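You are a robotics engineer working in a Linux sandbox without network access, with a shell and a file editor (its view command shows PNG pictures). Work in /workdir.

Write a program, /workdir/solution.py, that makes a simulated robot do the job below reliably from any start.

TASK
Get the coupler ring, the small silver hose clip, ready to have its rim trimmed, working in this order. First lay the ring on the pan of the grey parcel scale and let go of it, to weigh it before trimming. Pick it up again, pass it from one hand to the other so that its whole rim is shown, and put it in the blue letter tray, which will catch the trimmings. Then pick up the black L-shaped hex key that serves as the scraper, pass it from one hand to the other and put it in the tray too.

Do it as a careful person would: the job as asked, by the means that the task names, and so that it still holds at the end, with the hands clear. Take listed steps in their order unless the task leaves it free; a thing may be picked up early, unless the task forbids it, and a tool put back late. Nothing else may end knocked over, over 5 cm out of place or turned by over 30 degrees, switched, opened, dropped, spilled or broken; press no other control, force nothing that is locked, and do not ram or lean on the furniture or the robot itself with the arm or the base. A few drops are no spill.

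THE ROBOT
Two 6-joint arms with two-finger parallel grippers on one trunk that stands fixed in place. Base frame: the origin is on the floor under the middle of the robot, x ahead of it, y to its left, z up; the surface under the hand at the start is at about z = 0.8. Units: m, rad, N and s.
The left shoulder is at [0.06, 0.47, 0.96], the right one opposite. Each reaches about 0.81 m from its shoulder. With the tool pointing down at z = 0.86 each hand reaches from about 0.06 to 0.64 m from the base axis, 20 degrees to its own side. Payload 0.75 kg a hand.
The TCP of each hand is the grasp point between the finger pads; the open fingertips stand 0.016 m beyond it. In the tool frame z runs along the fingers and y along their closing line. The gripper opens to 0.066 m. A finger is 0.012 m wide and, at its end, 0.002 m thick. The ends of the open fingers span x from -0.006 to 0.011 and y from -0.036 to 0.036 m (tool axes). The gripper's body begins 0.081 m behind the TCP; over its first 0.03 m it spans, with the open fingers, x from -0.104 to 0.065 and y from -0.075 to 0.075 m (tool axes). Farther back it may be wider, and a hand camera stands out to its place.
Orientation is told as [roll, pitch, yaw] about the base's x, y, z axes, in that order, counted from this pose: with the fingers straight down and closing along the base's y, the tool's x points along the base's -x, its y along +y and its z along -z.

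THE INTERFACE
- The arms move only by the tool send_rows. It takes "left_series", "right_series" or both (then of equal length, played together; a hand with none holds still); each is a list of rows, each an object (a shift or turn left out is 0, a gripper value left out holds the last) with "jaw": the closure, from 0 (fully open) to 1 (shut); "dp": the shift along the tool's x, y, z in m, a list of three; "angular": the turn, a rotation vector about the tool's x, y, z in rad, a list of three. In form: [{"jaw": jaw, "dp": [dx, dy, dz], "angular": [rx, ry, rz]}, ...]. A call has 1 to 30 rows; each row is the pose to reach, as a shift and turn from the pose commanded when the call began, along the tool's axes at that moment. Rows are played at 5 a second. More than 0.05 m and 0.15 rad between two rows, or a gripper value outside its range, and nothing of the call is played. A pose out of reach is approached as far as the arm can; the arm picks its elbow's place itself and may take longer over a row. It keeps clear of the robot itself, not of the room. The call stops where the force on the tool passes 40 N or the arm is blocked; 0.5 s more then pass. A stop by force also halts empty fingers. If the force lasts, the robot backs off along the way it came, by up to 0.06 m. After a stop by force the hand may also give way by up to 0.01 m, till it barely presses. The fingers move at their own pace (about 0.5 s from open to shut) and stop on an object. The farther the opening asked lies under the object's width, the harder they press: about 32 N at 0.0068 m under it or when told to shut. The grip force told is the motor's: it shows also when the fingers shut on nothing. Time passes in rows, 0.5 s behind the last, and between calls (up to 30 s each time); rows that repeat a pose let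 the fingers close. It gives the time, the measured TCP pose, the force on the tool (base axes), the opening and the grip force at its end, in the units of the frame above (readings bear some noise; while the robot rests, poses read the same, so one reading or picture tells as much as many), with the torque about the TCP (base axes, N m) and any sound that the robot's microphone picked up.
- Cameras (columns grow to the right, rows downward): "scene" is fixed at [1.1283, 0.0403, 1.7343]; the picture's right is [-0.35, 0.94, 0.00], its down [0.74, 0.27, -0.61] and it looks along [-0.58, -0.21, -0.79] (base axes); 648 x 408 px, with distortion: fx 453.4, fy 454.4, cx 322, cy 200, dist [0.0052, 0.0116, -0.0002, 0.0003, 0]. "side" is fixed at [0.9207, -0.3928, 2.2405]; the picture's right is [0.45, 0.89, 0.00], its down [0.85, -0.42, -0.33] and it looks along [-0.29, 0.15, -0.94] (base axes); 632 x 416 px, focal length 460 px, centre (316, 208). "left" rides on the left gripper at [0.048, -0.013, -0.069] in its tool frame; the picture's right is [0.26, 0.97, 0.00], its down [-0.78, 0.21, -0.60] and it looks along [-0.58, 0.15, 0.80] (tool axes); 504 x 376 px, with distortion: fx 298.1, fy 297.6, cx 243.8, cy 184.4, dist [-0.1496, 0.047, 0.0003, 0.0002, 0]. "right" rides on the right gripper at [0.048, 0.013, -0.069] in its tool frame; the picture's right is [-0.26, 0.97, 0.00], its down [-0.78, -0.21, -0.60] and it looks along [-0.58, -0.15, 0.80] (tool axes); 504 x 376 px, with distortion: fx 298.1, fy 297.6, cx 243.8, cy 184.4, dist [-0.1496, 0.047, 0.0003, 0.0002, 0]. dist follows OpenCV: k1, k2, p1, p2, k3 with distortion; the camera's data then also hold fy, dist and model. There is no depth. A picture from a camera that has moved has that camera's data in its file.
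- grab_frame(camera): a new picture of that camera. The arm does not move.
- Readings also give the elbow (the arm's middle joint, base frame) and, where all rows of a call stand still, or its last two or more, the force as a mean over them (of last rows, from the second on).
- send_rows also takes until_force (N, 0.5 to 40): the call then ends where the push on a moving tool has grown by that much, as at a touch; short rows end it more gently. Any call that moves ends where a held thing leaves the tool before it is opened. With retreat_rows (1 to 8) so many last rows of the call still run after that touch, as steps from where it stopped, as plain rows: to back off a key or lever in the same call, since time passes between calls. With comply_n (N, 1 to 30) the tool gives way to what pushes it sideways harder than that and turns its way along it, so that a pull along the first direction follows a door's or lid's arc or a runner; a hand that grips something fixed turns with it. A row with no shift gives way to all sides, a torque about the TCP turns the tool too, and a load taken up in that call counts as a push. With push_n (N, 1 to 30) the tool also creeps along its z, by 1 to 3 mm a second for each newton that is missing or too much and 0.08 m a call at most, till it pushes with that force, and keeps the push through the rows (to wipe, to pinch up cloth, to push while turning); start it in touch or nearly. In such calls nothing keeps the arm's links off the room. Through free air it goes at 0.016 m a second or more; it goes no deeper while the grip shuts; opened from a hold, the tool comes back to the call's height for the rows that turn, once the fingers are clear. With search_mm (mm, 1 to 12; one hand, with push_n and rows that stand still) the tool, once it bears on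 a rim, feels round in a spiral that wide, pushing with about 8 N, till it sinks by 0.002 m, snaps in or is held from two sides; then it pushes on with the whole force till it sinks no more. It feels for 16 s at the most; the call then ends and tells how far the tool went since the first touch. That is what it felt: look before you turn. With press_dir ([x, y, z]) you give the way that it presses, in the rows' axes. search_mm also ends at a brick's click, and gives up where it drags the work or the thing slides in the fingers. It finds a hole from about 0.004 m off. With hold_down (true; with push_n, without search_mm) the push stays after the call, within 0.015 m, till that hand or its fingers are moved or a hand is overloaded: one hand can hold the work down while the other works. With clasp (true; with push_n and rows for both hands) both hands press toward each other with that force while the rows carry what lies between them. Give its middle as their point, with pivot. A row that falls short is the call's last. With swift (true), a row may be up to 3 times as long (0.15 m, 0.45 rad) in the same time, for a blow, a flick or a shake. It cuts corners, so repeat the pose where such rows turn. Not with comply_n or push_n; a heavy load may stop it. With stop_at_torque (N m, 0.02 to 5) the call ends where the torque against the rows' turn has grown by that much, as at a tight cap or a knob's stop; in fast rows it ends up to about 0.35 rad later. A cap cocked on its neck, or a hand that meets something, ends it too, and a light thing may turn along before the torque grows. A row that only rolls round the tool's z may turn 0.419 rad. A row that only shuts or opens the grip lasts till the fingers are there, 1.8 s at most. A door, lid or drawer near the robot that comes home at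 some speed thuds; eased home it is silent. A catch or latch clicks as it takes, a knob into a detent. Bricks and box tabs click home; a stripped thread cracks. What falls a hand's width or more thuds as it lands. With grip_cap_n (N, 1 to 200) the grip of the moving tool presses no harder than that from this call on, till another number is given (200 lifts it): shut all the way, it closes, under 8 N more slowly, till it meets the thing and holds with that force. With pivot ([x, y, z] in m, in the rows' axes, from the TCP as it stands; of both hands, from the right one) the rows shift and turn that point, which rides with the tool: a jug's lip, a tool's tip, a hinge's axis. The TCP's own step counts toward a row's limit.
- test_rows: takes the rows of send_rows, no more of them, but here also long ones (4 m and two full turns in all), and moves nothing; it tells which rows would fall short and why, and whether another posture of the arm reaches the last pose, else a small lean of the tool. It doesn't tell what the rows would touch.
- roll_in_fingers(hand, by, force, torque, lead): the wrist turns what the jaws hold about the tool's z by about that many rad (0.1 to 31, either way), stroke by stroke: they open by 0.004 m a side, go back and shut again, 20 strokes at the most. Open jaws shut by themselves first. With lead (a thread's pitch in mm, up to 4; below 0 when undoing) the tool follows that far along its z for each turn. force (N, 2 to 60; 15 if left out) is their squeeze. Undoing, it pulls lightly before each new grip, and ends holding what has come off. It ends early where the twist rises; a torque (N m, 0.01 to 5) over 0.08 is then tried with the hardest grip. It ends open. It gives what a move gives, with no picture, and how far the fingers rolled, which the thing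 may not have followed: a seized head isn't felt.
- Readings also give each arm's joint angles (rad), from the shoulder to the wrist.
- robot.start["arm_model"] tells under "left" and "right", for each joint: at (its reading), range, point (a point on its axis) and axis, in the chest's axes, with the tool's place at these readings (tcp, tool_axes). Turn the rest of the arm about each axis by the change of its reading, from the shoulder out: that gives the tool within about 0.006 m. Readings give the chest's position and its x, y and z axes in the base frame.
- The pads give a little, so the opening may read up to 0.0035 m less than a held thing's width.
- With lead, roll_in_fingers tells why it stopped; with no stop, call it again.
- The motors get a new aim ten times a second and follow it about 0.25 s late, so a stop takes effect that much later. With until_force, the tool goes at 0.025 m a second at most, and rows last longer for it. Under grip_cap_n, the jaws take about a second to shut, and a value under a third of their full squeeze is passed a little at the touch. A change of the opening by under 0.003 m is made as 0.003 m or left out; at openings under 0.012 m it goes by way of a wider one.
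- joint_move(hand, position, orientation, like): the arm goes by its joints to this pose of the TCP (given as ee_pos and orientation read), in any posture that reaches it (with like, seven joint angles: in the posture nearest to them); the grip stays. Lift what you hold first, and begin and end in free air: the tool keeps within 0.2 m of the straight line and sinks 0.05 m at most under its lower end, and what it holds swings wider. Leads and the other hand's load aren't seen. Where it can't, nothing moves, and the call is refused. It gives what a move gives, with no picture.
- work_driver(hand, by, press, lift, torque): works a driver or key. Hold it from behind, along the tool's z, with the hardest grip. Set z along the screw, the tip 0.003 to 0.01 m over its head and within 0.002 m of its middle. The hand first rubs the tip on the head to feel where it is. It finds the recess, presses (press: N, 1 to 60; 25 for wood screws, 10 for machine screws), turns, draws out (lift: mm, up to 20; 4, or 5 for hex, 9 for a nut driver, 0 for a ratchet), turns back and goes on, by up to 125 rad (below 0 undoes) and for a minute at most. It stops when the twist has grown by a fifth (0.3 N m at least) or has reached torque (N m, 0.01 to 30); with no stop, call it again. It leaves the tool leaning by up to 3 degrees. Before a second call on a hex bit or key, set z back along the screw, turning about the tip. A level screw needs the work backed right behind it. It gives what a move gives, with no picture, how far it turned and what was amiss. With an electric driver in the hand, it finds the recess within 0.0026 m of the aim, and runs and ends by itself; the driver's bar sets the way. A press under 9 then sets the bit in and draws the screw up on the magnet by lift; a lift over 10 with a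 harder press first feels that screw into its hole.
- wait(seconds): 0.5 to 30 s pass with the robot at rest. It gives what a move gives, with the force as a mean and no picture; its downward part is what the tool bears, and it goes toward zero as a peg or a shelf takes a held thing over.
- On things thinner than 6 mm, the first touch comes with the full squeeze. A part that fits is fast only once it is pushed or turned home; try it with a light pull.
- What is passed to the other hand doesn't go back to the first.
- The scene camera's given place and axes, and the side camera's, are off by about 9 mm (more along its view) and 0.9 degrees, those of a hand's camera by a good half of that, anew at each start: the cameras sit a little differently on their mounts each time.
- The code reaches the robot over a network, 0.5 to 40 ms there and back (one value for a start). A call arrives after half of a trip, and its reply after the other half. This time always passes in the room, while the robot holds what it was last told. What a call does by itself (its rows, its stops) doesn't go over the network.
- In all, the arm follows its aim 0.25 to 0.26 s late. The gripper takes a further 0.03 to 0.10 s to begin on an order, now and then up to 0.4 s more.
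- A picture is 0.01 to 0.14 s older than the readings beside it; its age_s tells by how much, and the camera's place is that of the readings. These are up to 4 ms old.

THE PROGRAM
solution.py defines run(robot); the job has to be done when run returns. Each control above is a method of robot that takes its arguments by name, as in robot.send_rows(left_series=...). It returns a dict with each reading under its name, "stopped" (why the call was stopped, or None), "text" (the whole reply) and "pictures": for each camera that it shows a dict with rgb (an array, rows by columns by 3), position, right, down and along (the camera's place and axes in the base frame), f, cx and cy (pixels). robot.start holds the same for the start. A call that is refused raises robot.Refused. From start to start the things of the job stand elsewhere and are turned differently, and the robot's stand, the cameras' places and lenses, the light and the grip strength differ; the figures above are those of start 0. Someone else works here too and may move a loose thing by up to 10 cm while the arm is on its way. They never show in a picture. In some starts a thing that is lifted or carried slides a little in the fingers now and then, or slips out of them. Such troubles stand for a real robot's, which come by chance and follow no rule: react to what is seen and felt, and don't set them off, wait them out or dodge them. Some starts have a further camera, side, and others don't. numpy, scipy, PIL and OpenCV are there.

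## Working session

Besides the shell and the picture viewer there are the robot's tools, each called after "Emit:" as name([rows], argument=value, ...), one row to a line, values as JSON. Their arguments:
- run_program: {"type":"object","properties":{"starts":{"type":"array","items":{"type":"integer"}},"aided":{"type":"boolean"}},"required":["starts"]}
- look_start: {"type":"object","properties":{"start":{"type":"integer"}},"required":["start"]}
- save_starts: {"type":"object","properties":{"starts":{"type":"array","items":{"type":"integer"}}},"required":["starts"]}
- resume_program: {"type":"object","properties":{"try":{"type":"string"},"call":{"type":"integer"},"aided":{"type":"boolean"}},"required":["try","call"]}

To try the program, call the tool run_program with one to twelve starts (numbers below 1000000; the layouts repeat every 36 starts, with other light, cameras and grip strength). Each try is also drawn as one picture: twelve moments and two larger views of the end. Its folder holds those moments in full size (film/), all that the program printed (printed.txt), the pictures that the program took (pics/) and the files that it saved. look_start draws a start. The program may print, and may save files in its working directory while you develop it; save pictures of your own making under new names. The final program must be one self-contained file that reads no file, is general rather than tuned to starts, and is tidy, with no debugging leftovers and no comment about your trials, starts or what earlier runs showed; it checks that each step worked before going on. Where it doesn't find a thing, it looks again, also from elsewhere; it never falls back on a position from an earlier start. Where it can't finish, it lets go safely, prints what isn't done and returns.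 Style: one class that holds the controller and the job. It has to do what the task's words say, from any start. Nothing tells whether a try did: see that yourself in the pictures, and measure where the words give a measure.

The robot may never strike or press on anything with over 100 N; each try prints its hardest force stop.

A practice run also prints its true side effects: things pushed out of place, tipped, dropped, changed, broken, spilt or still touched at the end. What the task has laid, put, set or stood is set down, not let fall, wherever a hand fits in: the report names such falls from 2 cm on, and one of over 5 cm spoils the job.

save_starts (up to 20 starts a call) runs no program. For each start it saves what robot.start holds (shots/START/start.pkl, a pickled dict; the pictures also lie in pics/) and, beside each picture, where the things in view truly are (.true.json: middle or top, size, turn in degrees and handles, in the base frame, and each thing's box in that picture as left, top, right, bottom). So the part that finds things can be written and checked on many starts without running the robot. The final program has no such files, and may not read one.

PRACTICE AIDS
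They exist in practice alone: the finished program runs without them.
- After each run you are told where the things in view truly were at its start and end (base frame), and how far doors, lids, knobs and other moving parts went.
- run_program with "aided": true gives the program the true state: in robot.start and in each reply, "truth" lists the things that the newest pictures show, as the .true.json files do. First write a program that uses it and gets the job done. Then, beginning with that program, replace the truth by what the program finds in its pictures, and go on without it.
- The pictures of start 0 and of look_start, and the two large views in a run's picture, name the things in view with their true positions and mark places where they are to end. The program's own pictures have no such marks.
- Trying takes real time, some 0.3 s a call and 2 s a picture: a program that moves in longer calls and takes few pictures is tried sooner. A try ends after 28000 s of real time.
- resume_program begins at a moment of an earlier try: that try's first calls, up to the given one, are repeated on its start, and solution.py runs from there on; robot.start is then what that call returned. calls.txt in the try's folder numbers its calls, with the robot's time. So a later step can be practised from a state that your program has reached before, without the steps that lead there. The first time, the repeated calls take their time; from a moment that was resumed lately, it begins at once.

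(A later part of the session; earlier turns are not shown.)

```bash
cd /workdir; wc -l src/*.py; cat src/e_job.py | sed -n 1,420p
```

```text
  156 src/a_geometry.py
  100 src/a_kinematics.py
  288 src/b_vision.py
  177 src/c_finders.py
   94 src/d_grips.py
  820 src/e_job.py
 1635 total

# ---------------------------------------------------------------- the controller and the job

class RingAndKeyJob:
    """Drives the two arms through the job. A step that goes wrong raises RuntimeError and is tried again."""

    def __init__(self, robot):
        self.robot = robot
        self.ring, self.key, self.scale, self.tray = describe_things()
        self.tool, self.opening, self.upward_force, self.mount = {}, {}, {}, {}
        self.read(robot.start)
        self.aim = dict(self.tool)
        self.lag = {hand: JOINT_LAG.copy() for hand in HANDS}
        self.held = dict.fromkeys(HANDS)
        self.in_hand = dict.fromkeys(HANDS)
        self.camera_on_tool = {hand: np.linalg.inv(self.tool[hand]) @ make_view(robot.start["pictures"][hand]).pose
                               for hand in HANDS}
        self.scene_error = np.zeros(3)

    # ---- the job

    def run(self):
        steps = [("getting ready", self.get_ready),
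                 ("weighing the ring", self.weigh_ring),
                 ("passing the ring and putting it in the tray", lambda: self.deliver(self.ring)),
                 ("passing the key and putting it in the tray", lambda: self.deliver(self.key)),
                 ("checking the tray", self.check_tray)]
        while steps and self.attempt(*steps[0]):
            print("Done:", steps.pop(0)[0])
        self.attempt("clearing the hands", self.clear_hands)
        if steps:
            print("Not done:", "; ".join(name for name, _ in steps))

    def attempt(self, name, step):
        for number in range(ATTEMPTS):
            try:
                if number:
                    self.recover(afresh=number % 3 == 0)
                step()
                return True
            except (RuntimeError, ValueError, cv2.error, self.robot.Refused) as trouble:
                print(f"Trouble in {name}: {trouble}")
            if max(self.ring.searches, self.key.searches) >= SEARCHES:
                break
        return False

    def get_ready(self):
        for hand in HANDS:
            self.take_aim(hand)
            self.calibrate(hand)
        scene = make_view(self.robot.start["pictures"]["scene"])
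        self.first_sight(self.scale, scene, [0.42, 0.0], (0.2, 0.5))
        fits = self.first_sight(self.tray, scene, [0.65, 0.0], (0.25, 0.45))
        nearest = min(HANDS, key=lambda hand: distance(self.tray.pose, pose_of(SHOULDER[hand])))
        self.settle_turn(nearest, self.tray, fits)
        self.survey(nearest, self.tray)
        self.survey(OTHER[nearest], self.scale)
        for thing in (self.ring, self.key):
            thing.pose = self.scene_guesses(scene, thing)[0]

    def weigh_ring(self):
        ring = self.ring
        hand = self.holder(ring)
        if hand is None:
            self.find(ring)
            # The hand that is to pass the ring on weighs it too, unless it would have to take it at a steep tilt.
            giver = OTHER[min(HANDS, key=lambda h: self.plan_place(h, ring, self.tray).cost)]
            grips = {h: self.plan_grip(h, ring) for h in HANDS}
            hand = min(HANDS, key=lambda h: self.plan_place(h, ring, self.scale).cost
                       + min(2 * grips[h].cost, TOO_COSTLY) + (h != giver or grips[h].tilt > 0.6) * 0.4 * TOO_COSTLY)
            self.survey(hand, self.scale)
            self.fetch(hand, ring, tilt=min(self.plan_place(hand, ring, self.scale).tilt, 0.6))
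        self.put(hand, ring, self.scale)
        self.read(self.robot.wait(seconds=3))

    def deliver(self, thing):
        if self.holder(thing) is None:
            self.find(thing)
            if thing.receiver and self.plan_grip(thing.receiver, thing).cost < TOO_COSTLY:
                self.pick_up(thing.receiver, thing)
            elif thing.receiver and self.lies_in(thing, self.tray):
                return
            else:
                receiver = min(HANDS, key=lambda h: 2 * self.plan_place(h, thing, self.tray).cost
                               + min(self.plan_grip(OTHER[h], thing, for_passing=True).cost, TOO_COSTLY))
                self.survey(receiver, self.tray)
                thing.receiver = None
                self.fetch(OTHER[receiver], thing, for_passing=True)
        if self.holder(thing) != thing.receiver:
            self.hand_over(self.holder(thing), thing)
        self.put(thing.receiver, thing, self.tray)

    def check_tray(self):
        for thing in (self.ring, self.key):
            if self.holder(thing) is None:
                self.find(thing)
            if self.holder(thing) or not self.lies_in(thing, self.tray):
                self.deliver(thing)

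    def recover(self, afresh):
        """After trouble the hands draw back; to begin afresh, they also lay down what they hold."""
        for hand in HANDS:
            if self.held[hand] is None:
                self.set_opening(hand, min(self.opening[hand] + 0.016, FULL_OPENING))
                self.withdraw(hand)
        for hand in HANDS:
            if self.held[hand]:
                self.withdraw(hand)
                if afresh:
                    self.set_aside(hand, self.held[hand], hand)

    def clear_hands(self):
        for hand in HANDS:
            if self.held[hand]:
                self.set_aside(hand, self.held[hand], hand)
            self.park(hand)

    # ---- picking up, passing and setting down

    def fetch(self, hand, thing, tilt=0.0, for_passing=False):
        """Gets the thing into the hand; where it lies awkwardly for that, it is first laid better."""
        if self.plan_grip(hand, thing, for_passing).cost > TOO_COSTLY:
            mover = min(HANDS, key=lambda h: self.plan_grip(h, thing).cost + (h != hand) * TOO_COSTLY / 2)
            self.pick_up(mover, thing)
            self.set_aside(mover, thing, hand)
            self.find(thing)
        self.pick_up(hand, thing, tilt, for_passing)

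    def pick_up(self, hand, thing, tilt=0.0, for_passing=False):
        self.make_room(hand)
        plan = self.plan_grip(hand, thing, for_passing, tilt)
        standoffs = [0.1, 0.04, 0.014]
        for _ in range(8):
            if plan.cost > 3 * TOO_COSTLY:
                raise RuntimeError(f"the {hand} hand can't get at the {thing.name}")
            if not standoffs:
                break
            standoff = standoffs[0]
            self.set_opening(hand, FULL_OPENING if standoff > 0.02 else thing.opening)
            back = UP + 0.25 * plan.pose[:3, 0] - 0.6 * plan.pose[:3, 2] * [1, 1, 0]
            self.move(hand, shifted(plan.pose, standoff * back), 0.005 + 0.05 * standoff)
            self.look_closer(hand, thing, standoff)
            before, plan = plan, self.plan_grip(hand, thing, for_passing, tilt, plan.pose if standoff < 0.1 else None)
            if angle_between(before.pose, plan.pose) > 0.25 and standoff < 0.1:
                standoffs = [0.04, 0.014]
            elif distance(before.pose, plan.pose) < 0.004 + 0.4 * standoff:
                standoffs.pop(0)
        else:
            raise RuntimeError(f"the {hand} hand doesn't settle over the {thing.name}")
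        thing.missed.append(np.linalg.inv(thing.pose) @ plan.pose)
        self.touch_down(hand, plan.pose, 0.012, -0.001)
        if self.tool[hand][2, 3] > plan.pose[2, 3] + thing.height + 0.006:
            raise RuntimeError(f"the {hand} hand met something above the {thing.name}")
        self.grasp(hand, thing, np.linalg.inv(plan.pose) @ thing.pose)
        if plan.pose[0, 3] < CARRY_X - 0.02:
            # Things are carried over the table and not along its edge.
            self.move(hand, shifted(plan.pose, 0.045 * UP), 0.015)
            over_table = pose_of([CARRY_X, plan.pose[1, 3], CARRY_Z], plan.pose[:3, :3])
            self.move(hand, pulled_in(hand, over_table, EASY_STRETCH), 0.02)
        self.withdraw(hand)
        self.look_at_hold(hand)

    def tip_over(self, ring):
        """Pushes a ring that stands on its edge over with the fingertips, the way that has most room."""
        middle, axis = self.lying(ring, ring.pose)[:3, 3], unit(ring.pose[:3, 2] * [1, 1, 0])
        options = []
        for hand, way in product(HANDS, (axis, -axis)):
            turns = grid(span(np.pi, np.pi / 8), span(0.45, 0.15))
            rotations = np.array([tool_rotation(yaw_of(way) + turned, tilt) for turned, tilt in turns])
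            starts = pose_of(middle - 0.045 * way + 0.018 * UP - rotations @ [PAD_MIDDLE, 0, TIP_Z], rotations)
            costs = 4 * np.sin(turns[:, 0]) ** 2 + (turns[:, 1] / 0.3) ** 2 + strain(hand, shifted(starts, 0.07 * way))
            plan = self.best_plan(hand, ring, starts, costs, middle[2] - ring.height / 2, 0.016)
            room = min(beside for beside, top in self.obstacles(middle + 0.03 * way, ring) if top > middle[2] - 0.003)
            options.append((plan.cost + min(excess(0.05 - room, 0.01), 20), hand, way, plan.pose))
        cost, hand, way, start = min(options, key=lambda option: option[0])
        if cost < 3 * TOO_COSTLY:
            self.make_room(hand)
            self.set_opening(hand, 0.016)
            for goal in (shifted(start, 0.07 * UP), start, shifted(start, 0.07 * way)):
                self.move(hand, goal, 0.006)
            self.withdraw(hand)
            ring.pose, ring.laid = self.lying(ring, shifted(ring.pose, 0.025 * way)), False

    def hand_over(self, giver, thing):
        receiver = OTHER[giver]
        pitch = np.clip(self.plan_place(receiver, thing, self.tray).tilt, 0.2, 0.4)
        self.set_opening(receiver, FULL_OPENING)
        self.make_room(giver)
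        for _ in range(3):
            offered, grip = self.plan_meeting(giver, thing, pitch)
            self.move(giver, offered, 0.015)
            if self.look_at_hold(giver) < 0.2:
                break
        else:
            raise RuntimeError(f"the {thing.name} keeps turning in the {giver} hand")
        thing.meetings.append(offered[:3, 3])
        seen = self.tool[giver] @ self.in_hand[giver]
        self.move(receiver, seen @ grip @ pose_of([0.02, 0, -0.13]), 0.03)
        swing, roll = (0.2, 0.0) if thing is self.ring else (0.0, KEY_ROLL)
        seen = self.watch(receiver, seen, grip @ pose_of([0.02, 0, -0.085]), 0.04, swing, 4 * roll)
        if thing is self.key:
            # How the key is pitched in the fingers shows only from aside.
            asides = [twist(x=angle) @ grip @ pose_of([0.02, 0, -0.075]) for angle in (-0.45, 0.45)]
            aside = min(asides, key=lambda stance: 100 * (seen @ stance)[0, 3] + strain(receiver, seen @ stance))
            seen = self.watch(receiver, seen, aside, 0.018, 0.4, roll, (0.06, 0.15, 0.015))
        seen = self.watch(receiver, seen, grip @ pose_of([0, 0, -0.04]), 0.018, swing, roll)
        for _ in range(3):
            seen = self.watch(receiver, seen, grip, 0.008, swing, 0.0)
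            if distance(seen @ grip, self.tool[receiver]) < 0.003:
                break
        self.grasp(receiver, thing, np.linalg.inv(self.tool[receiver]) @ seen)
        self.held[giver], thing.receiver = None, receiver
        self.set_opening(giver, FULL_OPENING)
        self.withdraw(giver)
        self.park(giver)

    def put(self, hand, thing, box):
        """Sets the held thing down on the scale or in the tray and sees that it lies there."""
        self.make_room(hand)
        self.track(box)
        self.set_down(hand, thing, box)
        laid = thing.pose
        self.find(thing)
        surveyed = box.surveys.get(hand, box.pose)
        thing.pose, box.pose = shifted(thing.pose, (surveyed - box.pose)[:3, 3]), surveyed
        miss = (to_base(laid, thing.middle) - middle_of(thing)) * [1, 1, 0]
        # A small miss tells how differently the hand reads places down there, not that the thing has moved.
        stayed = np.linalg.norm(miss) < 0.04
        if not self.lies_in(thing, box):
            if stayed:
                box.surveys[hand] = shifted(surveyed, miss)
            raise RuntimeError(f"the {thing.name} hasn't come to lie in its place at the {box.name}")
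        if stayed:
            thing.pose = shifted(thing.pose, miss)

    def set_aside(self, hand, thing, for_hand):
        self.make_room(hand)
        self.set_down(hand, thing, None, for_hand)

    def set_down(self, hand, thing, box, for_hand=None):
        for each in (self.scale, self.tray):
            each.pose = each.surveys.get(hand, each.pose)
        for _ in range(3):
            plan = self.plan_place(hand, thing, box, for_hand)
            if plan.cost > 3 * TOO_COSTLY:
                raise RuntimeError(f"the {hand} hand can't reach a place for the {thing.name}")
            self.move(hand, shifted(plan.pose, 0.09 * UP), 0.02)
            if self.look_at_hold(hand) < 0.15:
                break
        self.touch_down(hand, plan.pose, 0.025, 0.005)
        if self.tool[hand][2, 3] > plan.pose[2, 3] + 0.019:
            raise RuntimeError(f"the {hand} hand met something on its way down")
        self.held[hand], thing.laid = None, True
        thing.pose = self.lying(thing, self.tool[hand] @ self.in_hand[hand])
        self.set_opening(hand, min(self.opening[hand] + 0.016, FULL_OPENING))
        self.withdraw(hand)

    def grasp(self, hand, thing, in_hand):
        for _ in range(3):
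            if self.set_opening(hand, 0.0):
                break
        if not thing.widths[0] < self.opening[hand] < thing.widths[1]:
            raise RuntimeError(f"the {hand} hand shut to {self.opening[hand]:.4f} m, so not on the {thing.name}")
        self.held[hand], self.in_hand[hand] = thing, in_hand
        thing.laid, thing.roll, thing.missed = False, 0.0, []

    def holder(self, thing):
        return next((hand for hand in HANDS if self.held[hand] is thing), None)

    def check_hold(self, hand):
        thing = self.held[hand]
        if thing and self.opening[hand] < thing.widths[0] * 0.8:
            self.held[hand], thing.pose = None, self.lying(thing, self.tool[hand] @ self.in_hand[hand])
            self.read(self.robot.wait(seconds=2))
            raise RuntimeError(f"the {thing.name} slipped out of the {hand} hand")

    # ---- planning

    def surface_at(self, points):
        height = np.full(np.shape(points)[:-1], TABLE_Z)
        for box in (self.scale, self.tray):
            height = np.where(beyond(box.pose, box.size[:2] / 2, points) < 0, TABLE_Z + box.floor, height)
        return height

    def lying(self, thing, pose):
        """The pose that the thing takes when it lies flat below this one."""
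        pose = levelled(pose, to_base(pose, thing.middle))
        return shifted(pose, (self.surface_at(to_base(pose, thing.middle)) + thing.height / 2 - pose[2, 3]) * UP)

    def lies_in(self, thing, box):
        return beyond(box.pose @ box.middle, box.inner, middle_of(thing)) < -0.015

    def obstacles(self, points, apart_from):
        """For all that stands up from the table: how far the points are beside it, and its top."""
        yield points[..., 0] - PLATE_EDGE, PLATE_Z
        yield beyond(self.scale.pose, SCALE_SIZE[:2] / 2, points), TABLE_Z + SCALE_SIZE[2]
        button = to_base(self.scale.pose, TARE_BUTTON)
        yield level_distance(points, button) - 0.012, button[2] + 0.006
        yield np.abs(beyond(self.tray.pose, TRAY_SIZE[:2] / 2 - 0.003, points)) - 0.003, TABLE_Z + TRAY_SIZE[2]
        for thing in (self.ring, self.key):
            if thing is not apart_from and thing.pose is not None and self.holder(thing) is None:
                body = to_base(self.lying(thing, thing.pose), thing.body)
                yield cKDTree(body[:, :2]).query(points[..., :2])[0] - 0.003, body[:, 2].max()

    def best_plan(self, hand, thing, poses, costs, floors, opening, load=np.zeros((0, 3))):
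        """The cheapest tool pose over surfaces at these heights, with the arm's strain and all that is in the way."""
        costs = costs + strain(hand, poses)
        kept = np.argsort(costs)[:6000]
        poses, costs, floors = poses[kept], costs[kept], np.broadcast_to(floors, costs.shape)[kept]
        points, laid = to_base(poses, np.vstack([BODY_POINTS, finger_points(opening)])), to_base(poses, load)
        laid[..., 2] = floors[:, None]
        points = np.concatenate([points, laid], axis=1)
        gap = points[:, :len(BODY_POINTS), 2].min(1) - floors + 0.004
        for beside, top in self.obstacles(points, thing):
            gap = np.where(top > floors + 0.003, np.minimum(gap, np.maximum(beside, points[..., 2] - top).min(1)), gap)
        costs = costs + excess(0.025 - gap, 0.008) + excess(0.006 - gap, 0.0015)
        pose = poses[costs.argmin()]
        return SimpleNamespace(pose=pose, cost=costs.min(), tilt=np.arcsin(-pose[2, 0]))

    def plan_grip(self, hand, thing, for_passing=False, tilt=0.0, like=None):
        """The best grip on a lying thing, shunning grips that have missed it; like is a tool pose to keep near."""
        lying = self.lying(thing, thing.pose)
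        poses, costs = ring_grips(lying) if thing is self.ring else key_grips(lying, for_passing)
        costs = costs + excess(tilt + np.arcsin(poses[:, 2, 0]), 0.1) * (tilt > 0)
        for missed in (lying @ grip for grip in thing.missed):
            same_way = np.abs(poses[:, :3, 1] @ missed[:3, 1]) > 0.9
            costs += 0.4 * TOO_COSTLY * same_way * (level_distance(poses[:, :3, 3], missed[:3, 3]) < 0.015)
        if like is not None:
            costs += np.minimum(15 * angle_between(poses, like), 5) + 50 * level_distance(poses[:, :3, 3], like[:3, 3])
        plan = self.best_plan(hand, thing, poses, costs, lying[2, 3] - thing.height / 2, thing.opening)
        plan.pose = shifted(plan.pose, to_base(thing.pose, thing.pivot) - to_base(lying, thing.pivot))
        return plan

    def plan_place(self, hand, thing, box, for_hand=None):
        """The best tool pose for setting a thing down on a box or, with no box, anywhere handy for for_hand.

        For a thing that the hand doesn't hold yet, it takes a grip at whatever tilt suits the place.
        """
        holds, spots = self.held[hand] is thing, self.spots_for(hand, box)
        heading = yaw_of(spots.mean(0) - SHOULDER[hand])
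        steepest = 0.95 if box is self.scale else 0.65
        reserved = self.key_place() if holds and thing is self.ring and box is self.tray else None
        options = []
        for turned, tilt in product(span(2.4, 0.2), np.arange(-0.35, steepest, 0.07)):
            rotation = tool_rotation(heading + turned, tilt)
            in_hand = self.in_hand[hand] if holds else self.likely_hold(thing, tilt)
            load = to_base(in_hand, thing.body)
            slant = np.arccos(min(abs((rotation @ in_hand[:3, 2])[2]), 1.0))
            if holds and slant > 0.6 and abs(tilt) > 0.04:
                continue
            lowest = (np.vstack([load, finger_points(0.004)[:4]]) @ rotation.T)[:, 2].min()
            tools = pose_of(spots - rotation @ [PAD_MIDDLE, 0, TIP_Z] * [1, 1, 0] - lowest * UP, rotation)
            body = to_base(tools, load)
            cost = (tilt / 0.35) ** 2 + 0.1 * turned ** 2 + min((slant / 0.2) ** 2, 10)
            if box:
                outside = beyond(box.pose @ box.middle, box.inner, body).max(1)
                cost = cost + excess(outside + 0.04, 0.018) + excess(outside + 0.002, 0.002)
            else:
                cost = cost + self.aside_cost(hand, for_hand, body, to_base(tools @ in_hand, [thing.pivot])[:, 0])
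            if reserved is not None:
                cost = cost + np.minimum(excess(0.03 - reserved.query(body[..., :2])[0].min(1), 0.008), 15)
            options.append((tools, cost, spots[:, 2]))
        poses, costs, floors = map(np.concatenate, zip(*options))
        load = to_base(self.in_hand[hand], thing.body) if holds else np.zeros((0, 3))
        return self.best_plan(hand, thing, poses, costs, floors, thing.widths[1] + 0.008, load)

    def spots_for(self, hand, box):
        """The spots on a box or, with no box, on the table that a hand has a chance of reaching."""
        if box:
            step = 0.008 if box is self.scale else 0.012
            spots = to_base(box.pose @ box.middle, grid(span(box.inner[0], step), span(box.inner[1], step), [0.0]))
        else:
            spots = grid(np.arange(0.25, 0.55, 0.025), span(0.4, 0.025), [0.0])
        reach = level_distance(spots, SHOULDER[hand])
        spots = spots[reach < max(reach.min() + 0.1, 0.63)]
        spots[:, 2] = self.surface_at(spots)
        return spots

    def aside_cost(self, hand, for_hand, bodies, pivots):
        """The cost of laying a thing aside at these places: well off the boxes' edges and in for_hand's reach."""
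        by_scale, by_tray = (beyond(box.pose, box.size[:2] / 2, bodies) for box in (self.scale, self.tray))
        margin = np.minimum(np.maximum(by_scale.min(1), -by_scale.max(1)), by_tray.min(1))
        reach, way = level_distance(pivots, SHOULDER[for_hand]), level_distance(pivots, self.tool[hand][:3, 3])
        return (excess(0.05 - margin, 0.008) + 100 * (margin < 0.01) + 4 * (by_scale.max(1) < 0) + 5 * way
                + excess(reach - 0.56, 0.02) + excess(0.26 - bodies[..., 0].min(1), 0.01))

    def key_place(self):
        """The part of the tray that the key and the fingers that bring it will take up."""
        plan = min((self.plan_place(hand, self.key, self.tray) for hand in HANDS), key=lambda plan: plan.cost)
        body = to_base(self.likely_hold(self.key, plan.tilt), self.key.body)
        return cKDTree(to_base(plan.pose, np.vstack([body, finger_points(self.key.opening)[:8]]))[:, :2])

    def likely_hold(self, thing, tilt):
        """Where a thing will lie in a hand that takes it square, pitched by this tilt."""
        return np.linalg.inv(pitched_grip(thing, taking_grips(thing)[0], tilt))

    def plan_meeting(self, giver, thing, pitch):
        """The giver's pose for the hand-over, and the grip that the receiver is to take."""
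        receiver, options = OTHER[giver], []
        for taking in taking_grips(thing):
            in_giver = self.in_hand[giver] @ taking
            crossing = np.degrees(np.arccos(min(abs(in_giver[1, 1]), 1.0)))
            if in_giver[2, 2] > 0:
                continue
            cost, grip = 0.0, pitched_grip(thing, taking, pitch)
            if thing is self.ring:
                cost = (np.interp(housing_angle(np.eye(4), taking[:3, 1]), [0, 15, 45, 58], [3, 6, 6, 0])
                        + excess(75 - crossing, 12) + excess(58 - crossing, 3))
            for yaw in span(0.5, 0.25):
                square = turn(z=SIDE[giver] * np.pi / 2 + yaw) @ turn(y=np.pi / 2) @ turn(z=np.pi)
                pose = pose_of(MEETING_POINT, square) @ np.linalg.inv(taking)
                offered = pose @ np.linalg.inv(self.in_hand[giver])
                roll = joints_for(giver, offered)[5] - joints_for(giver, self.tool[giver])[5]
                strains = strain(giver, offered) + strain(receiver, pose @ grip)
                cramped = excess(0.3 - to_base(offered, BODY_POINTS)[:, 0].min(), 0.05)
                options.append((cost + strains + cramped + 4 * yaw ** 2 + 0.1 * abs(roll), offered, grip))
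        _, offered, grip = min(options, key=lambda option: option[0])
        return shifted(offered, self.meeting_shift(giver, thing, offered, grip)), grip

    def meeting_shift(self, giver, thing, offered, grip):
```

```bash
cd /workdir; sed -n 420,820p src/e_job.py
```

```text
    def meeting_shift(self, giver, thing, offered, grip):
        """A shift that takes a meeting clear of the tray and of earlier tries, and the key from before the dark pan."""
        receiver, pose = OTHER[giver], offered @ self.in_hand[giver]
        shifts = grid(np.arange(0, 0.13, 0.03), span(0.12, 0.03), [0.0, 0.02, 0.04])
        stances = [pose @ grip @ pose_of([0, 0, -back]) for back in (0.0, 0.04, 0.085)]
        costs = (shifts ** 2).sum(1) / 0.1 ** 2 + 3 * near(offered[:3, 3] + shifts, thing.meetings)
        for hand, tool in [(giver, offered)] + [(receiver, stance) for stance in stances]:
            points = to_base(shifted(tool, shifts), BODY_POINTS)
            gaps = [np.maximum(beside, points[..., 2] - top).min(1) for beside, top in self.obstacles(points, thing)]
            costs += strain(hand, shifted(tool, shifts)) + excess(0.06 - np.min(gaps, 0), 0.015)
        for stance in stances:
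            eye = (stance @ self.camera_on_tool[receiver])[:3, 3]
            rays = to_base(pose, thing.body) - eye
            eyes = eye + shifts[:, None]
            behind = eyes + rays * (TABLE_Z - eyes[..., 2:]) / np.minimum(rays[:, 2:], -0.02)
            costs += 4 * (thing is self.key) * (beyond(self.scale.pose, SCALE_SIZE[:2] / 2, behind) < 0.03).mean(1)
        return shifts[costs.argmin()]

    # ---- looking

    def look(self, camera):
        picture = self.robot.grab_frame(camera=camera)["pictures"][camera]
        if camera not in HANDS:
            return make_view(picture)
        self.tool[camera] = make_view(picture).pose @ np.linalg.inv(self.camera_on_tool[camera])
        view = make_view(picture, self.mount[camera])
        mask_fingers(view, self.tool[camera], self.opening[camera])
        return view

    def calibrate(self, hand):
        """Finds how the hand's camera sits on its mount from where it shows the fingers."""
        self.set_opening(hand, FULL_OPENING)
        for _ in range(3):
            picture = self.robot.grab_frame(camera=hand)["pictures"][hand]
            tool = make_view(picture).pose @ np.linalg.inv(self.camera_on_tool[hand])
            fit = camera_mount(picture, tool, self.opening[hand])
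            if fit.support > 0.8:
                self.mount[hand] = fit.mount
                return
            self.drive(hand, shifted(self.tool[hand], [0.03, SIDE[hand] * 0.04, 0.0]))
        raise RuntimeError(f"the {hand} camera doesn't show the fingers clearly")

    def first_sight(self, box, scene, centre, half):
        """Finds the scale or the tray with the scene camera, and gives its best fit in each quarter turn."""
        for _ in range(2):
            rough = find_box(scene, box, pose_of([*centre, TABLE_Z]), half, np.pi).pose
            fits = [find_box(scene, box, rough @ twist(z=quarter), 0.1, 0.15) for quarter in full_turn(90)]
            best = max(fits, key=lambda fit: fit.clearness)
            if best.support > 0.45:
                box.in_scene = display_behind(scene, best.pose) if box is self.scale else best.pose
                box.pose = on_table(box.in_scene)
                return fits
            for hand in HANDS:
                self.drive(hand, self.parking_pose(hand))
            scene = self.look("scene")
        raise RuntimeError(f"the {box.name} isn't to be seen")

    def settle_turn(self, hand, box, fits):
        """Of the scene camera's fits, takes the one that a hand's camera bears out too, as a part may be hidden."""
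        view = self.look_over(hand, box, 0.0)
        best = max(fits, key=lambda fit: fit.clearness + find_box(view, box, fit.pose, 0.085, 0.12, 0.04).clearness)
        box.in_scene, box.pose = best.pose, on_table(best.pose)

    def track(self, box):
        """Follows the scale or the tray with the scene camera, in case it has been moved."""
        scene, spread = self.look("scene"), [0.002] * 3 + [0.01] * 3
        stayed = fit_outline(scene, box.outline, box.in_scene, spread, (3, 2), box.edges, box.image(scene))
        if stayed.support < 0.6:
            fit = find_box(scene, box, box.in_scene, 0.14, 0.6)
            if fit.support > max(stayed.support + 0.15, 0.55):
                box.pose, box.in_scene = on_table(shifted(fit.pose, (box.pose - box.in_scene)[:3, 3])), fit.pose
                box.surveys.clear()

    def measure(self, view, box, point):
        """Places the scale or the tray by a hand camera's view, and tells whether that shows it clearly.

        The hand isn't turned quite as it reads, so the box keeps its known turn and is put right about a point.
        """
        fit = find_box(view, box, box.pose, 0.085, 0.12, 0.04)
        clear = fit.clearness > 0.42 and fit.shown > 0.3
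        if clear:
            place = point - box.pose[:3, :3] @ to_local(fit.pose, point)
            box.pose = pose_of([*place[:2], TABLE_Z], box.pose[:3, :3])
        return clear

    def measure_around(self, view, thing):
        """Each hand reads places a little differently, so a box by the thing is placed from the view that shows it."""
        for box in (self.scale, self.tray):
            if beyond(box.pose, box.size[:2] / 2, to_base(thing.pose, thing.body)).min() < 0.06:
                self.measure(view, box, middle_of(thing))

    def look_over(self, hand, box, turned):
        """A hand's view of the whole of a box, from the side of that hand's shoulder or turned from it."""
        self.make_room(hand)
        self.set_opening(hand, FULL_OPENING)
        heading = yaw_of(box.pose[:3, 3] - SHOULDER[hand]) + turned
        outlook = box.pose[:3, 3] + turn(z=heading) @ [-0.55 * box.size[0], 0, 0.22]
        self.move(hand, pose_of(outlook, tool_rotation(heading)), 0.02)
        return self.look(hand)

    def survey(self, hand, box):
        """Measures the place of the scale or the tray with the camera of the hand that is to work there."""
        if hand in box.surveys:
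            return
        for turned in (0.0, 0.5, -0.5):
            view = self.look_over(hand, box, turned)
            if self.measure(view, box, self.tool[hand][:3, 3]):
                box.surveys[hand], self.scene_error = box.pose, (box.pose - on_table(box.in_scene))[:3, 3]
                return
            self.track(box)
        raise RuntimeError(f"the {hand} hand's camera doesn't find the {box.name}")

    def scene_guesses(self, scene, thing):
        """Where the scene camera makes out the thing, the likeliest place first."""
        plane = pose_of([0.5, 0.0, TABLE_Z + thing.height / 2])
        poses = [shifted(pose, self.scene_error) for pose, _ in thing.finders[0](scene, plane, (0.38, 0.62), 12)]
        return [pose for pose in poses if within_reach(to_base(pose, thing.middle))] or poses

    def search_spots(self, thing):
        """Where to look for a thing, and from where: at its last place, where the scene camera sees it, all over."""
        last = middle_of(thing)
        yield from product([last], SLANTS)
        for hand in HANDS:
            self.park(hand)
        for box in (self.scale, self.tray):
            self.track(box)
        slant = SLANTS[thing.searches % len(SLANTS)]
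        for pose in self.scene_guesses(self.look("scene"), thing)[:3]:
            yield to_base(pose, thing.middle), slant
        spots = grid([0.25, 0.4, 0.55, 0.7], span(0.4, 0.2), [TABLE_Z])
        order = (level_distance(spots, last) + 2 * level_distance(spots, MEETING_POINT)).argsort()
        yield from product(spots[order], [slant])

    def find(self, thing):
        """Finds a thing with a hand's camera and sees that it lies flat."""
        self.measure_around(self.search(thing), thing)
        for _ in range(2):
            if abs(thing.pose[2, 2]) < 0.7:
                self.tip_over(thing)
                self.measure_around(self.search(thing), thing)

    def search(self, thing):
        """Looks till a view shows the thing, and gives that view.

        A faint sight is looked at once more, and is taken only if the whole search shows nothing better.
        """
        visited, doubtful = [], []
        for spot, slant in self.search_spots(thing):
            for _ in range(2):
                visited.append(spot)
                fit = self.sight(self.look_down(spot, slant), thing, spot)
                if fit.quality > thing.sure:
                    thing.pose, thing.searches = fit.pose, 0
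                    return fit.view
                if fit.quality > thing.faint and near(fit.place, [spot]):
                    doubtful.append(fit)
                if fit.quality < thing.faint or near(fit.place, visited) or not within_reach(fit.place):
                    break
                spot = fit.place
        thing.searches += 1
        if not doubtful:
            raise RuntimeError(f"the {thing.name} isn't to be seen")
        fit = max(doubtful, key=lambda fit: fit.quality * 0.6 ** near(fit.place, thing.doubted))
        thing.pose, thing.laid = fit.pose, False
        thing.doubted.append(fit.place)
        return fit.view

    def look_down(self, spot, slant):
        """A view of a spot by the hand whose camera best gets to the slant asked for."""
        spot, options = np.r_[spot[:2], self.surface_at(spot)], []
        in_tray = beyond(self.tray.pose, TRAY_INNER_HALF, spot) < 0
        for hand, (height, cost) in product(HANDS, ((0.24, 0), (0.31, 2))):
            heading, camera = yaw_of(spot - SHOULDER[hand]), self.camera_on_tool[hand][:3, 3]
            angles = grid(heading + span(2.4, 0.3), span(0.75, 0.15))
            rotations = np.array([tool_rotation(*heading_and_tilt) for heading_and_tilt in angles])
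            eyes = spot - rotations @ [-0.37 * height, 0, height]
            poses = pose_of(eyes - rotations @ camera, rotations)
            costs = (cost + strain(hand, poses) + excess(level_distance(unit(eyes - spot), slant), 0.25)
                     + in_tray * excess(beyond(self.tray.pose, TRAY_INNER_HALF, eyes), 0.02)
                     + excess(0.16 - to_base(poses, BODY_POINTS)[..., 0].min(1), 0.02)
                     + angle_between(poses, self.tool[hand]) + 5 * distance(self.tool[hand], pose_of(spot)))
            options.append((costs.min(), hand, poses[costs.argmin()]))
        _, hand, pose = min(options, key=lambda option: option[0])
        self.make_room(hand)
        self.withdraw(hand)
        self.set_opening(hand, FULL_OPENING)
        self.move(hand, pose, 0.03)
        return self.look(hand)

    def sight(self, view, thing, spot):
        """The best fit of a thing that lies about a spot; where it was last laid, a fit counts double."""
        by_scale = beyond(self.scale.pose, SCALE_SIZE[:2] / 2, spot) < 0.03
        floors = [TABLE_Z, TABLE_Z + self.scale.floor] if by_scale else [TABLE_Z]
        planes, fits = [pose_of([*spot[:2], floor + thing.height / 2]) for floor in floors], []
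        for finder in thing.finders:
            flat = finder is thing.finders[0]
            spread = [0.01, 0.01, 0.008] + [0.03 if flat else 0.12] * 2 + [0.1]
            for pose, score in (found for plane in planes for found in finder(view, plane, (0.2, 0.2), 4)):
                fit = fit_outline(view, thing.outline, pose, spread, (4, 2, 2), thing.edges)
                fit.view, fit.place = view, to_base(fit.pose, thing.middle)
                fit.quality = all_round(view, fit) if thing is self.ring else score * fit.support * fit.shown
                fit.quality *= 1 + flat * thing.laid * near(fit.place, [middle_of(thing)])
                fit.quality *= fit.place[0] > PLATE_EDGE - 0.015
                fits.append(fit)
            fit = max(fits, key=lambda fit: fit.quality)
            if fit.quality > thing.sure:
                break
        if thing is self.ring:
            fit.pose = housing_turn(view, fit.pose)
        return fit

    def look_closer(self, hand, thing, standoff):
        """Measures a lying thing anew from a hand that hovers over it."""
        view = self.look(hand)
        lying = self.lying(thing, thing.pose)
        expected = shifted(lying, to_base(thing.pose, thing.pivot) - to_base(lying, thing.pivot))
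        if thing is self.key or standoff > 0.05:
            expected[2, 3] = lying[2, 3]
        guesses = [expected @ turned_about_middle(thing, y=pitch) for pitch in thing.pitches]
        fit = refit(view, thing, guesses, 0.006 + 0.38 * standoff, (0.04, 0.04, 0.1))
        if fit.support < thing.borne_out - 0.07 * (standoff < 0.05) or fit.shown < 0.25:
            raise RuntimeError(f"the {thing.name} is no longer where it was")
        thing.pose = housing_turn(view, fit.pose, 0.02) if thing is self.ring else fit.pose
        if standoff > 0.05:
            self.measure_around(view, thing)

    def swung(self, hand, pose, most):
        """Poses of a held thing that may have swung about the line between the pads, the given one first."""
        pads = np.linalg.inv(self.in_hand[hand]) @ pose_of([PAD_MIDDLE, 0, TIP_Z - 0.005])
        return [pose @ pads @ twist(y=angle) @ np.linalg.inv(pads) for angle in nearest_first(most, 0.2)]

    def look_at_hold(self, hand):
        """Measures how the ring lies in the hand, and tells how far it has turned there.

        The key, black before black fingers, can only be measured by the other hand.
        """
        if self.held[hand] is not self.ring:
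            return 0.0
        ring, before, view = self.ring, self.in_hand[hand], self.look(hand)
        fit = refit(view, ring, self.swung(hand, self.tool[hand] @ before, 1.4), 0.009, (0.06, 0.06, 0.06))
        if fit.support > ring.borne_out + 0.09 and fit.shown > 0.25:
            self.in_hand[hand] = np.linalg.inv(self.tool[hand]) @ fit.pose
        return angle_between(before, self.in_hand[hand])

    def watch(self, receiver, seen, stance, slack, swing, roll, tilts=None):
        """Moves the receiver to a stance, given in the frame of the offered thing, and measures the thing from there.

        The thing may have swung about the pads and rolled about its x axis; the roll is kept apart from its pose.
        """
        giver = OTHER[receiver]
        thing = self.held[giver]
        if np.abs(joints_for(receiver, seen @ stance) - joints_for(receiver, self.tool[receiver])).max() > 2:
            raise RuntimeError(f"the {receiver} arm would have to swing round to get at the {thing.name}")
        self.move(receiver, seen @ stance, 0.3 * slack)
        view = self.look(receiver)
        image = thin_lines(view, to_base(seen, thing.middle)) if thing is self.key else None
        options = list(product(thing.roll + nearest_first(roll, KEY_ROLL), self.swung(giver, seen, swing)))
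        guesses = [pose @ twist(x=angle) for angle, pose in options]
        fit = refit(view, thing, guesses, slack, tilts or thing.tilts, image)
        if fit.support < thing.borne_out:
            raise RuntimeError(f"the {receiver} hand doesn't see the {thing.name} in the other hand")
        thing.roll = options[fit.choice][0]
        return fit.pose @ twist(x=-thing.roll)

    # ---- moving

    def read(self, reply):
        for hand in HANDS:
            rotation = Rotation.from_euler("xyz", reply[f"{hand}_orientation"]).as_matrix() @ FINGERS_DOWN
            self.tool[hand] = pose_of(reply[f"{hand}_ee_pos"], rotation)
            self.opening[hand] = reply[f"{hand}_gripper_width"]
            self.upward_force[hand] = reply[f"{hand}_wrist_force"][2]

    def take_aim(self, hand):
        """Sets the commanded pose to the measured one, so that rows start from a known pose."""
        aim = self.tool[hand]
        angles = Rotation.from_matrix(aim[:3, :3] @ FINGERS_DOWN).as_euler("xyz")
        self.aim[hand] = aim
        self.read(self.robot.joint_move(hand=hand, position=aim[:3, 3].tolist(), orientation=angles.tolist()))

    def play(self, hand, aims, **row_extras):
        """Sends tool aims as rows, and tells whether all were played in full."""
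        for first in range(0, len(aims), 20):
            steps = np.linalg.inv(self.aim[hand]) @ np.array(aims[first:first + 20])
            rows = [dict(dp=step[:3, 3].tolist(), angular=rotation_vector(step[:3, :3]).tolist(), **row_extras)
                    for step in steps]
            reply = self.robot.send_rows(**{f"{hand}_series": rows})
            self.read(reply)
            self.aim[hand] = self.aim[hand] @ steps[-1]
            cut_short = reply["stopped"] or "out of reach" in reply["text"]
            if cut_short:
                self.take_aim(hand)
            for holder in HANDS:
                self.check_hold(holder)
            if cut_short:
                return False
        return True

    def set_opening(self, hand, opening):
        if opening and abs(opening - self.opening[hand]) < 0.002:
            return True
        return self.play(hand, [self.aim[hand]], jaw=float(1 - opening / FULL_OPENING))

    def drive(self, hand, goal):
        """One move to the goal, with each joint's aim leading it by the lag that it showed last."""
        path, lag = self.clear_path(hand, goal), self.lag[hand]
        rising, moving = path[-1] > path[-12], np.ptp(path, axis=0) > 0.002
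        lead = np.where(np.gradient(path, axis=0) > 0, lag[0], lag[1])
        lead[-6:] = np.where(rising, lag[0], lag[1])
        aims = rows_along(self.aim[hand], [pose_for(hand, joints) for joints in
                                           np.minimum(path + np.where(moving, lead, lag.mean(0)), JOINT_TOPS)])
        played = self.play(hand, aims + aims[-1:])
        if played and stretch_of(hand, self.tool[hand]) < 0.595:
            joints = joints_for(hand, self.tool[hand])
            went = joints - path[0]
            one_way = np.ptp(path, axis=0) < np.abs(path[-1] - path[0]) + 0.001
            rose = np.where(one_way & (np.abs(went) > 0.002), went > 0, rising)
            telling = moving & (one_way | (np.abs(path[-1] - path[-12]) > 0.005))
            lag += 0.7 * (joints_for(hand, self.aim[hand]) - joints - lag) * (telling & [rose, ~rose])
            lag[:] = np.clip(lag, JOINT_LAG - LAG_SPREAD, JOINT_LAG + LAG_SPREAD)
        return played

    def move(self, hand, goal, tolerance):
        """Goes to the goal, or as near as the arm reaches, over all that is in the way."""
        goal, tries = pulled_in(hand, goal), 4
        while tries > 0:
            tool = self.tool[hand]
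            if distance(tool, goal) < tolerance and angle_between(tool, goal) < 0.015 + 5 * tolerance:
                return
            stopped = not self.drive(hand, goal) and distance(self.tool[hand], goal) > tolerance + 0.01
            # In an arm that is nearly straight, the joints' friction alone reads as a great force.
            if stopped and stretch_of(hand, self.tool[hand]) < 0.57:
                raise RuntimeError(f"the {hand} arm was stopped on its way")
            tries -= 0.4 if stopped and distance(tool, self.tool[hand]) > 0.006 else 1

    def clear_path(self, hand, goal):
        """The joint path to a goal, arched where the hand would pass close over something."""
        path = joint_path(hand, self.tool[hand], goal)
        if distance(self.tool[hand], goal) < 0.08 and angle_between(self.tool[hand], goal) < 0.35:
            return path
        poses = np.array([pose_for(hand, joints) for joints in path])
        load = [to_base(self.in_hand[hand], self.held[hand].body)] if self.held[hand] else []
        points = to_base(poses, np.vstack([BODY_POINTS, finger_points(self.opening[hand])] + load))
        short = TABLE_Z + 0.03 - points[..., 2].min(1)
        for beside, top in self.obstacles(points, None):
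            short = np.maximum(short, np.where(beside < 0.03, top + 0.025 - points[..., 2], -1).max(1))
        arch = np.sin(np.linspace(0, np.pi, len(path)))
        lift = np.clip((short / np.maximum(arch, 0.3))[6:-6].max(), 0, 0.08)
        arched = [pulled_in(hand, shifted(pose, lift * up * UP)) for pose, up in zip(poses, arch)]
        return joints_for(hand, np.array(arched)) if lift else path

    def touch_down(self, hand, goal, start, ease):
        """Lowers the hand from a height over the goal till it no longer follows its aim, and eases off."""
        self.drive(hand, pulled_in(hand, shifted(goal, start * UP)))
        joints = joints_for(hand, self.aim[hand])
        joints[1] = joints_for(hand, self.tool[hand])[1] + min(self.lag[hand][1, 1], 0.01)
        aim, pressed, free_force = pose_for(hand, joints), 0.0, np.inf
        while True:
            tool = self.tool[hand]
            if tool[2, 3] < goal[2, 3] - 0.025:
                raise RuntimeError(f"the {hand} hand found no surface")
            gain = 0.6 if pressed < 0.003 else 0.0
            aside = (pulled_in(hand, shifted(goal, (tool - goal)[2, 3] * UP)) - tool)[:3, 3]
            righting = turn(*gain * rotation_vector(goal[:3, :3] @ tool[:3, :3].T))
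            aim = pose_of(aim[:3, 3] + gain * aside - DOWN_STEP * UP, righting @ aim[:3, :3])
            aim = pulled_in(hand, aim, MAX_STRETCH + 0.002)
            if not self.play(hand, rows_along(self.aim[hand], [aim])):
                aim = self.aim[hand]
            sunk = tool[2, 3] - self.tool[hand][2, 3]
            if sunk > 0.6 * DOWN_STEP and sunk > pressed / 2:
                pressed, free_force = 0.0, self.upward_force[hand]
                continue
            pressed += DOWN_STEP - sunk
            enough = 0.009 if self.tool[hand][2, 3] < goal[2, 3] + 0.008 else 0.02
            firm = min(free_force + 7, 22) if pressed > 0.005 else 25
            if pressed > enough or (pressed > 0.003 and self.upward_force[hand] > firm):
                break
        self.play(hand, [shifted(self.aim[hand], (pressed + ease) * UP)])

    def withdraw(self, hand):
        """Draws the hand away from what it worked at: up from the table, or back from the other hand."""
        tool = self.tool[hand]
        if tool[2, 2] > -0.55:
            self.move(hand, tool @ pose_of([0, 0, -0.07]), 0.02)
        elif tool[2, 3] < LOW_Z:
            self.move(hand, pulled_in(hand, pose_of([*tool[:2, 3], CARRY_Z], tool[:3, :3]), EASY_STRETCH), 0.015)

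    def parking_pose(self, hand):
        return pose_of([0.25, SIDE[hand] * 0.44, 1.03], tool_rotation(-SIDE[hand] * 0.2))

    def park(self, hand):
        if self.tool[hand][2, 3] < LOW_Z:
            self.withdraw(hand)
        self.move(hand, self.parking_pose(hand), 0.04)

    def make_room(self, hand):
        self.park(OTHER[hand])


def run(robot):
    RingAndKeyJob(robot).run()
```

```bash
cd /workdir; cat src/c_finders.py; ls runs/029_start466/pics | head; cat runs/029_start466/printed.txt | tail -12
```

```text
# ---------------------------------------------------------------- finding things

def search_step(view, plane):
    return np.clip(pixel_size(view, plane[:3, 3]) * 0.75, 0.0006, 0.0015)


def ring_candidates(view, plane, half, count):
    """Likely poses of a ring whose middle lies about on the plane, with their scores."""
    step = search_step(view, plane)
    x, y = np.meshgrid(*[span(RING_RADIUS + 10 * step, step)] * 2, indexing="ij")
    off = (np.hypot(x, y) - RING_RADIUS) / step
    band = np.exp(-off ** 2 / 6) - 0.3 * np.exp(-off ** 2 / 40)
    kernel = band * np.exp(2j * np.arctan2(x, y)) / band.clip(0).sum()
    flat, seen, points = flatten(view, view.light, plane, half, step)
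    field = edge_field(flat, seen, SHARP_EDGE)
    score = correlate(field.real, kernel.real) + correlate(field.imag, kernel.imag)
    return [(pose_of(points[at], plane[:3, :3]), score[at]) for at in peaks(score, count, 0.025 / step)]


def tumbled_ring_candidates(view, plane, half, count):
    """Likely poses of a ring that leans on something or stands on its edge, where edges of all directions crowd."""
    flat, seen, points = flatten(view, view.light, shifted(plane, 0.012 * UP), half, 0.001)
    field = edge_field(flat, seen, SHARP_EDGE)
    crowd = blurred(np.abs(field), 11) - np.hypot(blurred(field.real, 11), blurred(field.imag, 11))
    stands = []
    for tilt, yaws in ((0.45, full_turn(40)), (np.pi / 2, full_turn(15) / 2)):
        height = RING_RADIUS * np.sin(tilt) + RING_HEIGHT / 2 * np.cos(tilt)
        stands += [pose_of((height - 0.018) * UP, turn(z=yaw) @ turn(x=tilt)) for yaw in yaws]
    shifts = grid(span(0.02, 0.0015), span(0.02, 0.0015), span(0.008, 0.008))
    return [(best_shift(view, ring_outline, shifted(np.array(stands), points[at]), shifts, SHARP_EDGE), crowd[at])
            for at in peaks(crowd, count, 35)]


def all_round(view, fit):
    """How well the weaker parts of a ring's outline are borne out; rounded corners and parallel lines score low."""
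    sector = np.int32((np.arctan2(fit.points[:, 1], fit.points[:, 0]) / np.pi + 1) * 4) % 8
    edge_on = abs(unit(to_local(fit.pose, view.pose[:3, 3]))[2]) < 0.4
    return 0.0 if edge_on else np.sort(np.bincount(sector, fit.match) / np.bincount(sector))[:5].mean()


def housing_turn(view, ring, trust=0.0):
    """The ring's pose, turned so that x points to its screw housing and y to the screw's head.

    With trust, the given turn is kept unless another one fits the edges better by that much.
    """
    field = edge_field(view.light, view.free, SHARP_EDGE)
    band = cv2.convexHull(np.int32(project(view, to_base(ring, RING_RIMS))))
    outside = cv2.fillConvexPoly(np.ones_like(view.free), band, 0.0)
    field *= cv2.erode(outside, np.ones((3, 3)))
    turns, scores = [], []
    for angle, flip in product(np.radians(np.arange(-180, 180, 4)), (0, np.pi)):
        turns.append(twist(z=angle) @ twist(x=flip))
        hulls = [hull_edges(project(view, to_base(ring @ turns[-1], part))) for part in HOUSING]
        pixels, normals = map(np.vstack, zip(*hulls))
        match = edge_match(field, pixels, normals, span(1, 1), SHARP_EDGE)
        scores.append(match.max(1).mean() / (0.3 + sample(outside, pixels, 0).mean()) + trust * (abs(angle) < 0.3))
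    return ring @ turns[np.argmax(scores)]


def hull_edges(pixels):
    """Points along the convex hull of pixels, and its normals there."""
    corners = cv2.convexHull(np.float32(pixels))[:, 0]
    sides = np.roll(corners, -1, 0) - corners
    ends = np.cumsum(np.linalg.norm(sides, axis=1))
    along = np.arange(0, ends[-1], 1.0)
    side = np.searchsorted(ends, along)
    tangents = unit(sides)[side]
    return corners[side] + sides[side] - tangents * (ends[side] - along)[:, None], tangents[:, ::-1] * [1, -1]


def key_candidates(view, plane, half, count):
    """Likely poses of a key that lies about on the plane, on either of its sides, with their scores.

    A key is a black line that stops at its ends; parts of it may be lost against a dark ground.
    """
    step = max(search_step(view, plane), 0.001)
    flat, seen, points = flatten(view, view.rgb.max(2), plane, np.add(half, 0.09), step)
    flat = blurred(flat, 0.6)
    disc = cv2.getStructuringElement(cv2.MORPH_ELLIPSE, (int(0.006 / step) * 2 + 1,) * 2)
    around = cv2.morphologyEx(flat, cv2.MORPH_CLOSE, disc)
    ground = np.percentile(flat[seen > 0], 75) + 1 if seen.any() else 255
    line = np.clip(3.3 * (1 - flat / (around + 1)) - 0.5, 0, 1) * np.clip(5 * around / ground - 1.2, 0, 1) * seen
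    bare = (1 - line) * np.clip(5 * flat / ground - 1.8, 0, 1) * seen
    maybe = np.maximum(cv2.dilate(line, np.ones((3, 3))), 0.3 * (1 - seen))
    order = np.argsort(-np.where(beyond(plane, half, points) < 0, line, -1), axis=None)
    seeds = order[:np.clip((line > 0.3).sum(), 100, 12000)]
    middle = np.array([KEY_LONG / 2, 0, 0])
    evidence, gaps = line - bare, np.array([0.007, 0.012, 0.017])

    def mean_at(image, frame, xs, ys):
        offsets = np.int32(np.round((grid(xs, ys, [0.0]) - middle) @ frame.T / step))
        return image.take(seeds[:, None] + offsets[:, 0] * image.shape[1] + offsets[:, 1], mode="clip").mean(1)

    frames = [turn(z=yaw) @ turn(x=flip) for yaw, flip in product(full_turn(3), (0, np.pi))]
    along, scores = np.linspace(0.002, KEY_LONG - 0.004, 14), []
    for frame in frames:
        score = (0.72 * mean_at(evidence, frame, along, [0.0])
                 + 0.28 * mean_at(evidence, frame, [KEY_LONG], np.linspace(0.01, KEY_SHORT - 0.002, 5))
                 - mean_at(line, frame, along[:-2:2], [-0.009, 0.009]))
        for xs, ys in ((-gaps, [0.0]), (KEY_LONG + gaps, [0.0]), ([KEY_LONG], KEY_SHORT + gaps)):
            score = score * (1 - 0.8 * mean_at(maybe, frame, xs, ys))
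        scores.append(score)
    best, which = np.full(flat.shape, -1.0), np.zeros(flat.shape, int)
    best.flat[seeds], which.flat[seeds] = np.max(scores, 0), np.argmax(scores, 0)
    return [(pose_of(points[at], plane[:3, :3] @ frames[which[at]]) @ pose_of(-middle), max(best[at], 0.0))
            for at in peaks(best, count, 0.02 / step)]


def refit(view, thing, guesses, slack, tilts, image=None):
    """Fits a thing that lies within slack of one of the guessed poses, tilted about its axes by about tilts.

    The first guess is the likeliest, so another one has to fit the better the farther it is turned from that.
    With an image, the thing is sought and judged in that, and only measured in the picture itself.
    """
    along = unit(to_base(guesses[0], thing.middle) - view.pose[:3, 3])
    right = unit(np.cross(view.pose[:3, 1], along))
    shifts = grid(span(slack, 0.0015), span(slack, 0.0015), span(slack, 0.004)) @ [right, np.cross(along, right), along]
    turns = [turned_about_middle(thing, z=angle) for angle in thing.turns]
    spread, fits = [slack / 2] * 3 + list(tilts), []
    for choice, guess in enumerate(guesses):
        pose = best_shift(view, thing.outline, guess @ turns, shifts, thing.edges, image)
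        pose = fit_outline(view, thing.outline, pose, spread, (6, 3, 2), thing.edges, expected=guess).pose
        fit = fit_outline(view, thing.outline, pose, spread, (), thing.edges, image)
        fit.choice, fit.doubt = choice, 0.04 * (choice > 0) + 0.05 * angle_between(guess, guesses[0])
        fits.append(fit)
    return max(fits, key=lambda fit: fit.clearness - fit.doubt)


def box_candidates(view, image, box, plane, half, yaws):
    """Likely poses of a box that stands on the plane, by the edges of its silhouette."""
    step, size = 0.004, 161
    flat, seen, points = flatten(view, blurred(image, 0.7), plane, half, step)
    field = edge_field(flat, seen, box.edges)
    eye, scores = to_local(plane, view.pose[:3, 3]), []
    for yaw in yaws:
        on, outside = (part @ turn(z=yaw).T for part in box.outline(eye @ turn(z=yaw)))
        on, outside = ((eye + (part - eye) * eye[2] / (eye[2] - part[:, 2:]))[:, :2] for part in (on, outside))
        kernel = np.zeros((size, size), complex)
        np.add.at(kernel, tuple(np.clip(np.int32(np.round(on / step)) + size // 2, 0, size - 1).T),
                  (unit(outside - on) @ [1j, 1]) ** angle_factor(box.edges))
        scores.append(sum(correlate(part(field), blurred(part(kernel).copy(), 1.0)) for part in (np.real, np.imag)))
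    scores = np.array(scores)
    best = np.where(beyond(plane, half - 0.22, points) < 0, scores.max(0), -9)
    return [pose_of(points[at], turn(z=yaws[scores[:, at[0], at[1]].argmax()])) for at in peaks(best, 10, 4)]


def find_box(view, box, about, half, swing, tilt=0.016):
    """The best fit of a box on the table within half and swing of a pose, by a camera that may be off by tilt."""
    image, plane = box.image(view), pose_of([*about[:2, 3], TABLE_Z])
    spread, reaches = [0.03, 0.03, 0.016, tilt, tilt, 0.1], (12, 6, 3, 2) if tilt < 0.02 else (20, 10, 5, 3, 2)
    yaws = yaw_of(about[:3, 0]) + span(swing, 0.045)
    poses = box_candidates(view, image, box, plane, np.add(half, [0.22, 0.22]), yaws)
    return max((fit_outline(view, box.outline, pose, spread, reaches, box.edges, image) for pose in poses),
               key=lambda fit: fit.clearness)


def on_table(pose):
    return pose_of([*pose[:2, 3], TABLE_Z], turn(z=yaw_of(pose[:3, 0])))


def display_behind(view, scale):
    """The scale's pose, turned so that x points away from the end with the display and the keys."""
    detail = np.abs(gradient_of(blurred(view.light, 0.7)))
    end = grid(np.arange(-0.1, -0.07, 0.002), span(0.065, 0.002), [SCALE_SIZE[2]])
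    return max((scale, scale @ twist(z=np.pi)),
               key=lambda pose: np.percentile(sample(detail, project(view, to_base(pose, end))), 75))


def not_blue(view):
    """An image in which blue things are dark, with their slots and patches of glare filled."""
    red, green, blue = np.moveaxis(blurred(view.rgb, 0.6), 2, 0)
    share = np.clip((blue - (red + green) / 2) / (blue + 15), 0, 0.3)
    share = cv2.morphologyEx(share, cv2.MORPH_CLOSE, np.ones((5, 5)))
    return np.where(binary_erosion(binary_fill_holes(share > 0.15), iterations=2), 0, 300 * (0.3 - share))


000_left.json
000_left.png
000_right.json
000_right.png
000_scene.json
000_scene.png
000_side.json
000_side.png
002_left.json
002_left.png
33 Trouble in weighing the ring: the left hand can't reach a place for the ring
34 Trouble in weighing the ring: the left hand can't reach a place for the ring
70 Trouble in weighing the ring: the left hand can't reach a place for the ring
71 Trouble in weighing the ring: the left hand can't reach a place for the ring
72 Trouble in weighing the ring: the left hand can't reach a place for the ring
108 Trouble in weighing the ring: the left hand can't reach a place for the ring
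109 Trouble in weighing the ring: the left hand can't reach a place for the ring
110 Trouble in weighing the ring: the left hand can't reach a place for the ring
150 Trouble in weighing the ring: the left hand can't reach a place for the ring
151 Trouble in weighing the ring: the left hand can't reach a place for the ring
152 Trouble in weighing the ring: the left hand can't reach a place for the ring
169 Not done: weighing the ring; passing the ring and putting it in the tray; passing the key and putting it in the tray; checking the tray
```

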